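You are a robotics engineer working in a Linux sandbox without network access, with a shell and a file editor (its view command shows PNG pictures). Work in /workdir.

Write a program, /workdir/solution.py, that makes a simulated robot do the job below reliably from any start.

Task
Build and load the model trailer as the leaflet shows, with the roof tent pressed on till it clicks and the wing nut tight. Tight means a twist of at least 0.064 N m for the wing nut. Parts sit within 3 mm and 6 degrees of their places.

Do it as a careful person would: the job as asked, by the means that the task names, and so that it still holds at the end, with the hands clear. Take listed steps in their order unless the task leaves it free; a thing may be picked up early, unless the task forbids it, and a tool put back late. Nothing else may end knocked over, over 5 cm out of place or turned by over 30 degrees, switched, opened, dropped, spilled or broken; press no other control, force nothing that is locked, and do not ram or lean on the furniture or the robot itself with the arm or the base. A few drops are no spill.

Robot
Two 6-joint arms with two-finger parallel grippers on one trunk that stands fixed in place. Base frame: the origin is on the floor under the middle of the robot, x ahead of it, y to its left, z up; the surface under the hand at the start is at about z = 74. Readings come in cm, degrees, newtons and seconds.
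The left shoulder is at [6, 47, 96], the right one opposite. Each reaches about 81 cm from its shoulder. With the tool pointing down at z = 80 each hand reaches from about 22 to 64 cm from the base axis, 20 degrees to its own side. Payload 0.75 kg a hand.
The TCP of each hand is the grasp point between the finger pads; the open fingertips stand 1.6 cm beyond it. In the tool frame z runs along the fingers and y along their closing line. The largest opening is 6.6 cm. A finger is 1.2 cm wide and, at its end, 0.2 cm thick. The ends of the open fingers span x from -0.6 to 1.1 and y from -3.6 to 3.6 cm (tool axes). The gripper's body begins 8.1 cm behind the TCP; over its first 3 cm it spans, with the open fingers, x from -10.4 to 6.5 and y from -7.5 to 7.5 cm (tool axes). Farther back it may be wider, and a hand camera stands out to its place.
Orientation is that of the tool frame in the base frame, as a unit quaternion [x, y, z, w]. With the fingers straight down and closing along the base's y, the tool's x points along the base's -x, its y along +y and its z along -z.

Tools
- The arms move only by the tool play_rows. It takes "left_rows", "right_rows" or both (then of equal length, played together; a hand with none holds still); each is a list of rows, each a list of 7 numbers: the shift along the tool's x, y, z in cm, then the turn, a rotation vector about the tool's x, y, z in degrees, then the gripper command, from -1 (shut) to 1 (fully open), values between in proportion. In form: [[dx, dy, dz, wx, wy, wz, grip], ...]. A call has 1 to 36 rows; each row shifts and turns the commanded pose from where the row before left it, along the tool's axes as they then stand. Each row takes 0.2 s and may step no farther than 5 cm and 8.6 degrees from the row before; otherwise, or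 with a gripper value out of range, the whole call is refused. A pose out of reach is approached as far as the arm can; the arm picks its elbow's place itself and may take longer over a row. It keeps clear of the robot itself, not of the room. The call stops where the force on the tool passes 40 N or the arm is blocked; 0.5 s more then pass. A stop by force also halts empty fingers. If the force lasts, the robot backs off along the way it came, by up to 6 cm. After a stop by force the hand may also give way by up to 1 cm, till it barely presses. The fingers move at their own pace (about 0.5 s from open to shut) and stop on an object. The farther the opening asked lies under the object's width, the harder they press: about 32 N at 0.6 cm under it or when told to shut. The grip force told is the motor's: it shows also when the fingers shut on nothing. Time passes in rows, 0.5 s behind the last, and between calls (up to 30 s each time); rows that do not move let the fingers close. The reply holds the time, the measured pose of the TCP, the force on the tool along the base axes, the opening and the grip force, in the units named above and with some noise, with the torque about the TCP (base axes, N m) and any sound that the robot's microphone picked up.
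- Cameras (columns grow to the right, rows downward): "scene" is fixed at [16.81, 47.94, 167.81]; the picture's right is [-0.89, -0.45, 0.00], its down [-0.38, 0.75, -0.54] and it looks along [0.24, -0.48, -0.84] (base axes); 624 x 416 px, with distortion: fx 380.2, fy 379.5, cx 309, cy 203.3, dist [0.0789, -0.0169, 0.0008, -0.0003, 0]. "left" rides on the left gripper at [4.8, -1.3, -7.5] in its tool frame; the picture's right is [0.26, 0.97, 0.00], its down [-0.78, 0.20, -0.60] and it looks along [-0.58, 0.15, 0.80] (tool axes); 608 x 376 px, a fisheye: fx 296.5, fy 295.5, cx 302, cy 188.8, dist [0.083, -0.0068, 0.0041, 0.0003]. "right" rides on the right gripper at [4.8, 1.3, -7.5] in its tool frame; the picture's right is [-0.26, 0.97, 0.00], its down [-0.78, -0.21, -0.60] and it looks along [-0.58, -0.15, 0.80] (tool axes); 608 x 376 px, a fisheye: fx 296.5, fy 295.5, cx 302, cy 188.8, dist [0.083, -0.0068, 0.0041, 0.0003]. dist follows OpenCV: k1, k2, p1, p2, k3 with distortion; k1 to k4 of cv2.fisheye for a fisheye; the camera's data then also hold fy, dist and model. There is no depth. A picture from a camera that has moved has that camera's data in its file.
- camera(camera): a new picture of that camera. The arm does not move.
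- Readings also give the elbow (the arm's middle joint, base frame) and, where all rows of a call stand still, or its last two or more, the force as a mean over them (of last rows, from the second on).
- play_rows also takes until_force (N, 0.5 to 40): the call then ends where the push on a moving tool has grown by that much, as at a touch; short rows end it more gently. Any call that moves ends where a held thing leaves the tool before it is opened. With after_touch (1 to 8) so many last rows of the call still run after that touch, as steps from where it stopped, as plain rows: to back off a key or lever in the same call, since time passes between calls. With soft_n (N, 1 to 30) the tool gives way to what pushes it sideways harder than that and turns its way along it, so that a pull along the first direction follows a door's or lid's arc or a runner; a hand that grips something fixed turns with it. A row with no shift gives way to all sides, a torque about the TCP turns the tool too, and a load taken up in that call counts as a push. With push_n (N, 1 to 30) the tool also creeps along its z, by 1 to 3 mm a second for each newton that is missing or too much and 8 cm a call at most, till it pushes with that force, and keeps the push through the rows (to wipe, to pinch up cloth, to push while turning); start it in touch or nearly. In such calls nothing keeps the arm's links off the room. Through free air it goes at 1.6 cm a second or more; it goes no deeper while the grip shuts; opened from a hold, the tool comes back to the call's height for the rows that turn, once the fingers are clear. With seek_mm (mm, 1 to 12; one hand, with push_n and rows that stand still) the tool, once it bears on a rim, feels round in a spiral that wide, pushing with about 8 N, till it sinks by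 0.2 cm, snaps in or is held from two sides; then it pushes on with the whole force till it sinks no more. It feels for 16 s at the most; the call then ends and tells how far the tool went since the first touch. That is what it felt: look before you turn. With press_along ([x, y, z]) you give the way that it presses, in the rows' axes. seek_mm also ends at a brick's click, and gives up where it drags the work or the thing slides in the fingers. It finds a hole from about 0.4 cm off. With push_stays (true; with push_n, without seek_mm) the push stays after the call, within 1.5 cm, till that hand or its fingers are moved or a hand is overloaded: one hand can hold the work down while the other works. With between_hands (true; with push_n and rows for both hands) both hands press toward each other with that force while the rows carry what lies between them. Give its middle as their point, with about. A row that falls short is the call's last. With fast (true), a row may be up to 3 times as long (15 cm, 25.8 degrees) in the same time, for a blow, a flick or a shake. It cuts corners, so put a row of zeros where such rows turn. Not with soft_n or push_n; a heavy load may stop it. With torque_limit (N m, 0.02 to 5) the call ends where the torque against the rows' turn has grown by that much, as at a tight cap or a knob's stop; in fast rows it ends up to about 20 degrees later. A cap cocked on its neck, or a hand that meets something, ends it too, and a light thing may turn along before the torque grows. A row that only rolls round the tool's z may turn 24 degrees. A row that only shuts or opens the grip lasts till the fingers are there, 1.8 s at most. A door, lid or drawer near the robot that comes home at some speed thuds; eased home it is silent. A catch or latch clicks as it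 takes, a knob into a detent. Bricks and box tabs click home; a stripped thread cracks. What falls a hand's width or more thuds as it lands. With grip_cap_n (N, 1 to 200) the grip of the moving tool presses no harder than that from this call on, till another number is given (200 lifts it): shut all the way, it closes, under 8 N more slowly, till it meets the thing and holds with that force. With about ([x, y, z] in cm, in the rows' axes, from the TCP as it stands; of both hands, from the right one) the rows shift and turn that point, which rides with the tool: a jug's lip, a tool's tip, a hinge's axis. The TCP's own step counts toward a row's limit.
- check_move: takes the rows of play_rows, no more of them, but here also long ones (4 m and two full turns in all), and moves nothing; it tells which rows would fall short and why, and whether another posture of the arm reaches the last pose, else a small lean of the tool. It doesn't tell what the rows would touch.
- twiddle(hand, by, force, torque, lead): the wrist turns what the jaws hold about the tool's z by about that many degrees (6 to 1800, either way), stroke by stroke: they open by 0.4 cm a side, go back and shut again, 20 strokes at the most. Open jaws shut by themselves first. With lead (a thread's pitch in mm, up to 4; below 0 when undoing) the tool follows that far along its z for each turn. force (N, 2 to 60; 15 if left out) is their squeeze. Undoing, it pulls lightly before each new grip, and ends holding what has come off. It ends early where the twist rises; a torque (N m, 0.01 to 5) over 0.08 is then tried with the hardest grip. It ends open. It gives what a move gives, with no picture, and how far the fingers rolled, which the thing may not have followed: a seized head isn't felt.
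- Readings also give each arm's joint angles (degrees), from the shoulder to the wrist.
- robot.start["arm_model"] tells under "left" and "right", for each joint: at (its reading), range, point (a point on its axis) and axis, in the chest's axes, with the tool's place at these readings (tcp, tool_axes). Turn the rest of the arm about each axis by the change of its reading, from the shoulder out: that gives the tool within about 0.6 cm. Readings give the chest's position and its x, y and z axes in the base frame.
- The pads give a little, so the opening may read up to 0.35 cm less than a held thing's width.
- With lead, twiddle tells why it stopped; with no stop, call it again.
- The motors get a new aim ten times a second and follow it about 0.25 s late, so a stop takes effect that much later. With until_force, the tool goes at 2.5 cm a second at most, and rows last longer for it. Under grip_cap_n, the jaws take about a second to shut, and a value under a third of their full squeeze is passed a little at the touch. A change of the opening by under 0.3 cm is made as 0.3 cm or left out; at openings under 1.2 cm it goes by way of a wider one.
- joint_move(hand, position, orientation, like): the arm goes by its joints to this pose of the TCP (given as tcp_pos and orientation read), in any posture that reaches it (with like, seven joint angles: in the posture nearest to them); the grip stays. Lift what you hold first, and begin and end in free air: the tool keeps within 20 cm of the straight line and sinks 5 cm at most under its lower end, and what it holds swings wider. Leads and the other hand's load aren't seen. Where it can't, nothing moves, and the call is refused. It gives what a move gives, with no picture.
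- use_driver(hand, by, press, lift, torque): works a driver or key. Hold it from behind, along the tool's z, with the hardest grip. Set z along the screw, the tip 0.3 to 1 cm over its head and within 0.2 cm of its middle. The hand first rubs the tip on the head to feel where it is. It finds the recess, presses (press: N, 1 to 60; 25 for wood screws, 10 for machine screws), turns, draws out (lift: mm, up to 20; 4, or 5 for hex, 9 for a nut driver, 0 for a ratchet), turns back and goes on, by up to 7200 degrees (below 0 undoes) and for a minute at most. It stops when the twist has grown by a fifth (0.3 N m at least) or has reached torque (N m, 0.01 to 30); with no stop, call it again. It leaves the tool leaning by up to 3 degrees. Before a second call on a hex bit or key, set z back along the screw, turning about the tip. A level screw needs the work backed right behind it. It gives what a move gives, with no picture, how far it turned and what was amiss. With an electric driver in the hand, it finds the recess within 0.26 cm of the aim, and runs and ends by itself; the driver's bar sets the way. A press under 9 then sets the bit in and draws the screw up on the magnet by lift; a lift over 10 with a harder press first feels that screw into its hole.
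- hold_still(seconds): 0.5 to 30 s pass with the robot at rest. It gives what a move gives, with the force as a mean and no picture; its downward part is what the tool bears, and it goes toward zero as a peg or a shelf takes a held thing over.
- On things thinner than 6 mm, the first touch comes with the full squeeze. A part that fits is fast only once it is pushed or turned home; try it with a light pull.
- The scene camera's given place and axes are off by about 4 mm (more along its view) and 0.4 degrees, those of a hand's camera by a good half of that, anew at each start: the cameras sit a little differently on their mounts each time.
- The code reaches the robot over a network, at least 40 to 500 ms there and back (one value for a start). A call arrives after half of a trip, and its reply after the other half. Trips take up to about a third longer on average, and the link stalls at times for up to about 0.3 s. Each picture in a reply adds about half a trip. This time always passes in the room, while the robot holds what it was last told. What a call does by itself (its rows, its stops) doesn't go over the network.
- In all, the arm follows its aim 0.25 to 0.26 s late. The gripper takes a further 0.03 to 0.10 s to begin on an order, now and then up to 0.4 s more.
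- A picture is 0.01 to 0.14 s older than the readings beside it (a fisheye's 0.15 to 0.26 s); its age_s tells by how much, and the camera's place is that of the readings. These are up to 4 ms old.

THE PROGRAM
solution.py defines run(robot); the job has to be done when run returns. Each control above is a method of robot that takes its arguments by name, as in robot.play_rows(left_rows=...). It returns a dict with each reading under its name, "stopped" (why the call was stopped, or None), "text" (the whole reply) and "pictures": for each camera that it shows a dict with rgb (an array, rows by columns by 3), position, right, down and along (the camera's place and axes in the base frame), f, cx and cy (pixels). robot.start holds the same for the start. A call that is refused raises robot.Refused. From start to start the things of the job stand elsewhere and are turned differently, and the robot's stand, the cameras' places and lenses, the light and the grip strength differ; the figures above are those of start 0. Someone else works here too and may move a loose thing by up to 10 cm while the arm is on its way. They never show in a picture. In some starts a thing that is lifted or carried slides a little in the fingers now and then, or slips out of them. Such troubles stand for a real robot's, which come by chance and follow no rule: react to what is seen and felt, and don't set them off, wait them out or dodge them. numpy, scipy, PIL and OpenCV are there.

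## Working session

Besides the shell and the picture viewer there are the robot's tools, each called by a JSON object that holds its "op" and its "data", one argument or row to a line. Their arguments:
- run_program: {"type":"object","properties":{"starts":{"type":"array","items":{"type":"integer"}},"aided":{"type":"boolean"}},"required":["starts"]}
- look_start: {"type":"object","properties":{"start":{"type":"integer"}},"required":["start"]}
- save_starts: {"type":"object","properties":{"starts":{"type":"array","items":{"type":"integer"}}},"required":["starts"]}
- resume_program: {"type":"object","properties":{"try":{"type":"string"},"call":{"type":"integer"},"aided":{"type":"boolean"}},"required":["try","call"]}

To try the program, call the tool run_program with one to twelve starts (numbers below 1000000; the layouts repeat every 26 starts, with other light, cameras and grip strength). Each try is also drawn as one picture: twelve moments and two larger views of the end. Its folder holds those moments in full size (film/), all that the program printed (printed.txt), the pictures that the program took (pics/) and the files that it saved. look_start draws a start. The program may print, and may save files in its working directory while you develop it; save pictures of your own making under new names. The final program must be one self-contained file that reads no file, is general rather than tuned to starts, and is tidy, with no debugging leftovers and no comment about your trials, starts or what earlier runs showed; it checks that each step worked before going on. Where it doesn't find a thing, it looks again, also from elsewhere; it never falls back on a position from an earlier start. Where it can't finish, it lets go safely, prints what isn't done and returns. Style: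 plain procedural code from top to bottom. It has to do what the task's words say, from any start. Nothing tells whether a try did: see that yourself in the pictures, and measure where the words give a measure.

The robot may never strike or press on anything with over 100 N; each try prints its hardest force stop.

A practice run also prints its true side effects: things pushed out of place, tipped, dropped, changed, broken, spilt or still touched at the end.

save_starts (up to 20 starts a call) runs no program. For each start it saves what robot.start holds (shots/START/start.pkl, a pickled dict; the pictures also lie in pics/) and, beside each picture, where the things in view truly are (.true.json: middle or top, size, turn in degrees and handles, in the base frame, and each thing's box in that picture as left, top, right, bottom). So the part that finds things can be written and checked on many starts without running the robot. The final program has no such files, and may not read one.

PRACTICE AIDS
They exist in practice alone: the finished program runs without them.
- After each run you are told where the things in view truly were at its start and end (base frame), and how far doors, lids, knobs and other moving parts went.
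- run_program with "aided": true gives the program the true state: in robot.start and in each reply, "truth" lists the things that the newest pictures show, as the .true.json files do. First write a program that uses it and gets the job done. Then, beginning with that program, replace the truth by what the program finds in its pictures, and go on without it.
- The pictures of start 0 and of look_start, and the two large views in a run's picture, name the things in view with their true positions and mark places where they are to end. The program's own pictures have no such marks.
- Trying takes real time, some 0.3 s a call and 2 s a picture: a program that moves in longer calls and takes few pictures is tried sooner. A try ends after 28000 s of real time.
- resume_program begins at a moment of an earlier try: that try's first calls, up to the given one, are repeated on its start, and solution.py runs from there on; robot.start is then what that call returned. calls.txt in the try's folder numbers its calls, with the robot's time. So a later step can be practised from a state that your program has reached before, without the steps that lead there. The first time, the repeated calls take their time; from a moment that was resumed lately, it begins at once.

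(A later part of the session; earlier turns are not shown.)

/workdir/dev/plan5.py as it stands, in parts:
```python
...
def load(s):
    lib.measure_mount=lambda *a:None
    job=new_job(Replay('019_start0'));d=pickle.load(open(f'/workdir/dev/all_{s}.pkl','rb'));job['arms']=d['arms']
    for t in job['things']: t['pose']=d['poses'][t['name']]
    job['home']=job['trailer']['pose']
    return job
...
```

```bash
cd /workdir; cat > dev/m2.py <<'E'
import glob, json, numpy as np, pickle
AX={'left':np.array([[0.26,0.97,0],[-0.78,0.2,-0.6],[-0.58,0.15,0.8]]),'right':np.array([[-0.26,0.97,0],[-0.78,-0.21,-0.6],[-0.58,-0.15,0.8]])}
out={}
for s in range(194,204):
    f=sorted(glob.glob(f'/workdir/runs/034_start{s}/pics/*.png'),key=lambda p:int(p.split('/')[-1].split('_')[0]))
    f=[p for p in f if 'scene' not in p]
    H=[p.split('_')[-1][:-4] for p in f]; P=[];A=[]
    for p,h in zip(f,H):
        j=json.load(open(p[:-4]+'.json')); d=np.array([-0.38,0.104 if h=='left' else -0.104,1]); d/=np.linalg.norm(d)
        P.append(j['position']); A.append((AX[h]@d)@np.array([j['right'],j['down'],j['along']]))
    P=np.array(P);A=np.array(A); ev=[]
    for i in range(len(f)-1):
        q=P[i:i+2]+28*A[i:i+2]
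        if H[i]==H[i+1] and np.linalg.norm(P[i]-P[i+1])>3 and np.linalg.norm(q[0]-q[1])<3.5 and abs(q[:,2].mean()-74.9)<2.0:
            if not ev or ev[-1][0]<i-1: ev.append((i,f[i].split('/')[-1][:-4],q.mean(0).round(0).tolist()))
    print(s,[(e[1],e[2][:2]) for e in ev]); out[s]=(f,ev)
pickle.dump(out,open('/tmp/m2.pkl','wb'))
E
python3 dev/m2.py
```

```text
194 [('836_left', [49.0, -1.0]), ('844_right', [47.0, -10.0]), ('996_left', [49.0, -1.0]), ('1003_right', [47.0, -10.0])]
195 [('284_left', [66.0, 28.0]), ('756_left', [47.0, -1.0]), ('763_right', [47.0, -10.0]), ('848_right', [46.0, 2.0]), ('853_right', [49.0, 4.0]), ('980_right', [53.0, -19.0]), ('1023_right', [47.0, -18.0]), ('1031_left', [47.0, -1.0]), ('1038_right', [47.0, -10.0]), ('1380_left', [47.0, -1.0]), ('1389_right', [48.0, -8.0])]
196 [('1013_left', [49.0, -6.0]), ('1020_right', [46.0, -17.0]), ('1034_right', [49.0, -2.0])]
197 [('175_left', [43.0, 34.0]), ('796_left', [55.0, -1.0]), ('804_right', [56.0, -11.0]), ('951_left', [55.0, -0.0]), ('959_right', [56.0, -11.0]), ('1213_left', [60.0, -0.0])]
198 [('830_left', [53.0, -7.0]), ('837_right', [50.0, -17.0]), ('934_right', [53.0, -3.0]), ('1013_left', [53.0, -7.0]), ('1021_right', [50.0, -17.0])]
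199 [('887_left', [49.0, -1.0]), ('896_right', [48.0, -11.0]), ('1052_right', [41.0, -18.0]), ('1115_left', [49.0, -1.0]), ('1124_right', [48.0, -11.0]), ('1412_left', [49.0, -0.0])]
200 [('863_right', [52.0, -21.0]), ('1090_right', [51.0, -21.0]), ('1451_left', [54.0, -12.0]), ('1461_right', [52.0, -19.0])]
201 [('208_right', [39.0, -0.0]), ('854_right', [52.0, -19.0]), ('933_right', [54.0, -6.0]), ('1004_right', [52.0, -19.0]), ('1310_left', [52.0, -12.0])]
202 [('736_right', [44.0, -8.0]), ('926_left', [52.0, -1.0]), ('933_right', [51.0, -10.0]), ('1111_right', [51.0, -17.0]), ('1118_left', [52.0, -1.0]), ('1126_right', [51.0, -10.0]), ('1528_left', [52.0, -1.0]), ('1535_right', [51.0, -11.0])]
203 [('836_left', [47.0, -1.0]), ('947_right', [44.0, 2.0]), ('1085_left', [47.0, -1.0]), ('1373_left', [47.0, -0.0]), ('1382_right', [48.0, -10.0])]
```

```bash
cd /workdir; python3 - <<'E'
import pickle, cv2, numpy as np
out=pickle.load(open('/tmp/m2.pkl','rb'))
def row(s,name):
    f,ev=out[s]; i=[e[0] for e in ev if e[1]==name][0]; t=[]
    for p in f[i-4:i+3]:
        im=cv2.resize(cv2.imread(p),(280,173)); cv2.putText(im,f'{s} '+p.split('/')[-1][:-4],(4,14),0,0.5,(0,255,255),2); t.append(im)
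    return np.hstack(t)
cv2.imwrite('/workdir/v/a.png',np.vstack([row(*a) for a in ((195,'284_left'),(197,'175_left'),(201,'208_right'),(195,'848_right'),(195,'980_right'),(195,'1023_right'))]))
cv2.imwrite('/workdir/v/b.png',np.vstack([row(*a) for a in ((198,'934_right'),(199,'1052_right'),(201,'933_right'),(202,'736_right'),(202,'1111_right'),(203,'947_right'))]))
E
```

```text
(no output)
```

View /workdir/v/a.png

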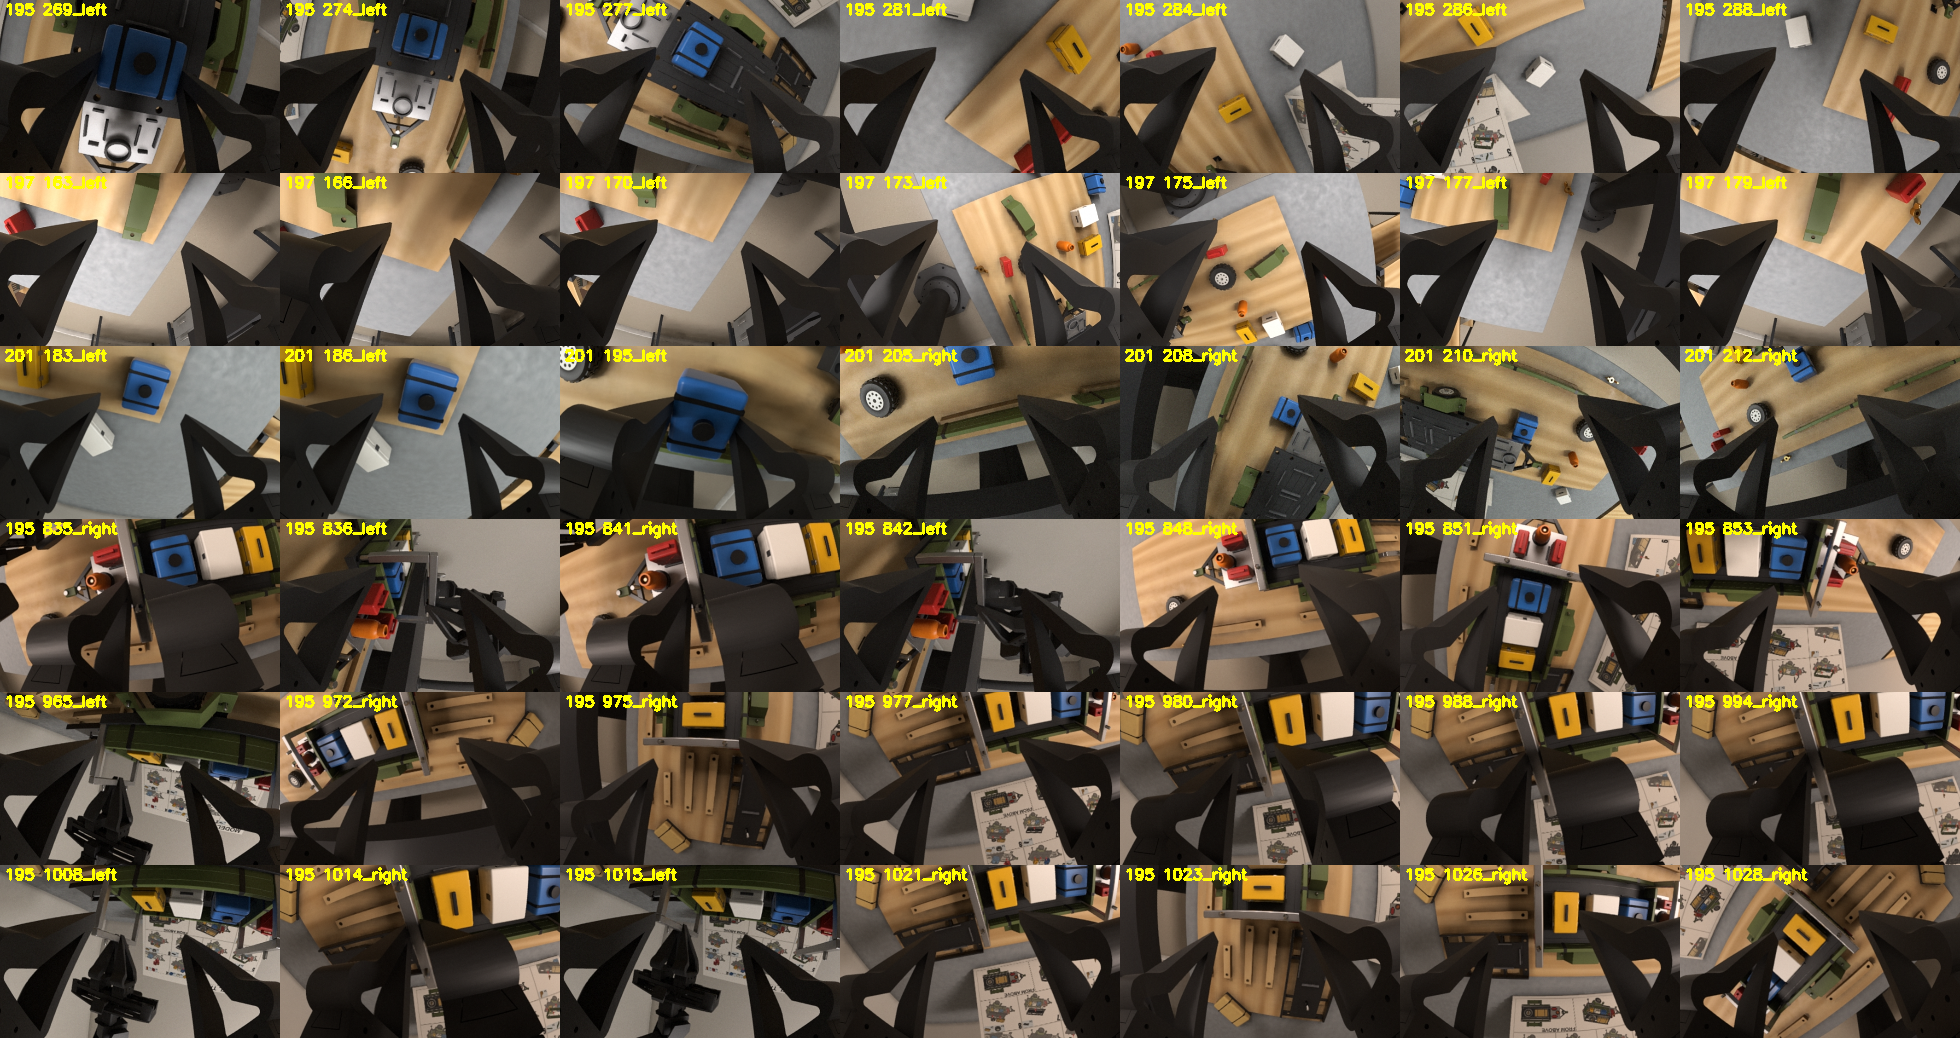

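View /workdir/v/b.png

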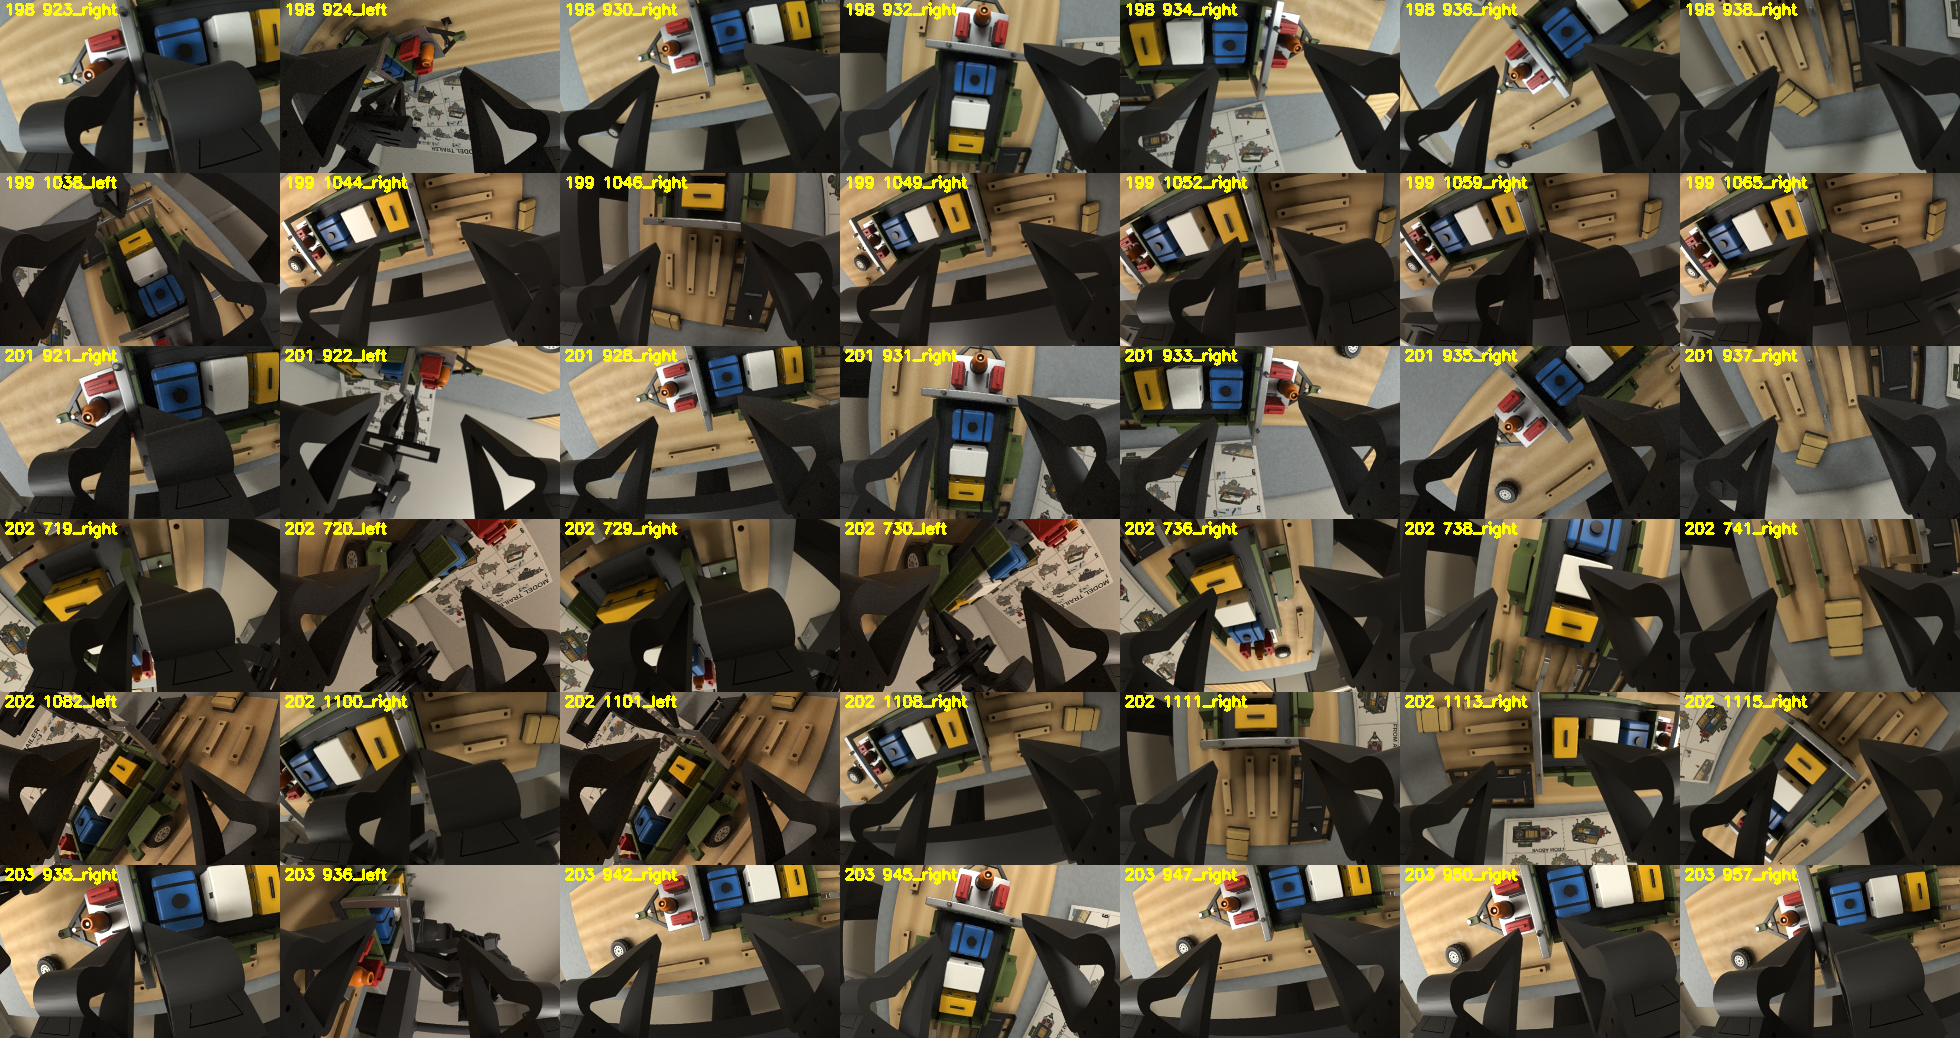

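```bash
cd /workdir; for s in $(seq 194 203); do cmp -s solution.py runs/034_start$s/solution.py && echo "$s same file: $(cat runs/034_start$s/printed.txt)"; done; python3 dev/lint.py | tail -3
```

```text
194 same file: The trailer is built: the tent clicked and the wing nut is tight.
195 same file: The trailer is built: the tent clicked and the wing nut is tight.
196 same file: Not done: can, hoop, hoop, rack, wheel, tent, nut
197 same file: The trailer is built: the tent clicked and the wing nut is tight.
198 same file: The trailer is built: the tent clicked and the wing nut is tight.
199 same file: The trailer is built: the tent clicked and the wing nut is tight.
200 same file: The trailer is built: the tent clicked and the wing nut is tight.
201 same file: The trailer is built: the tent clicked and the wing nut is tight.
202 same file: The trailer is built: the tent clicked and the wing nut is tight.
203 same file: The trailer is built: the tent clicked and the wing nut is tight.
unused in reach_costs {'row'}
long Counter({120: 25, 125: 3})
[]
```

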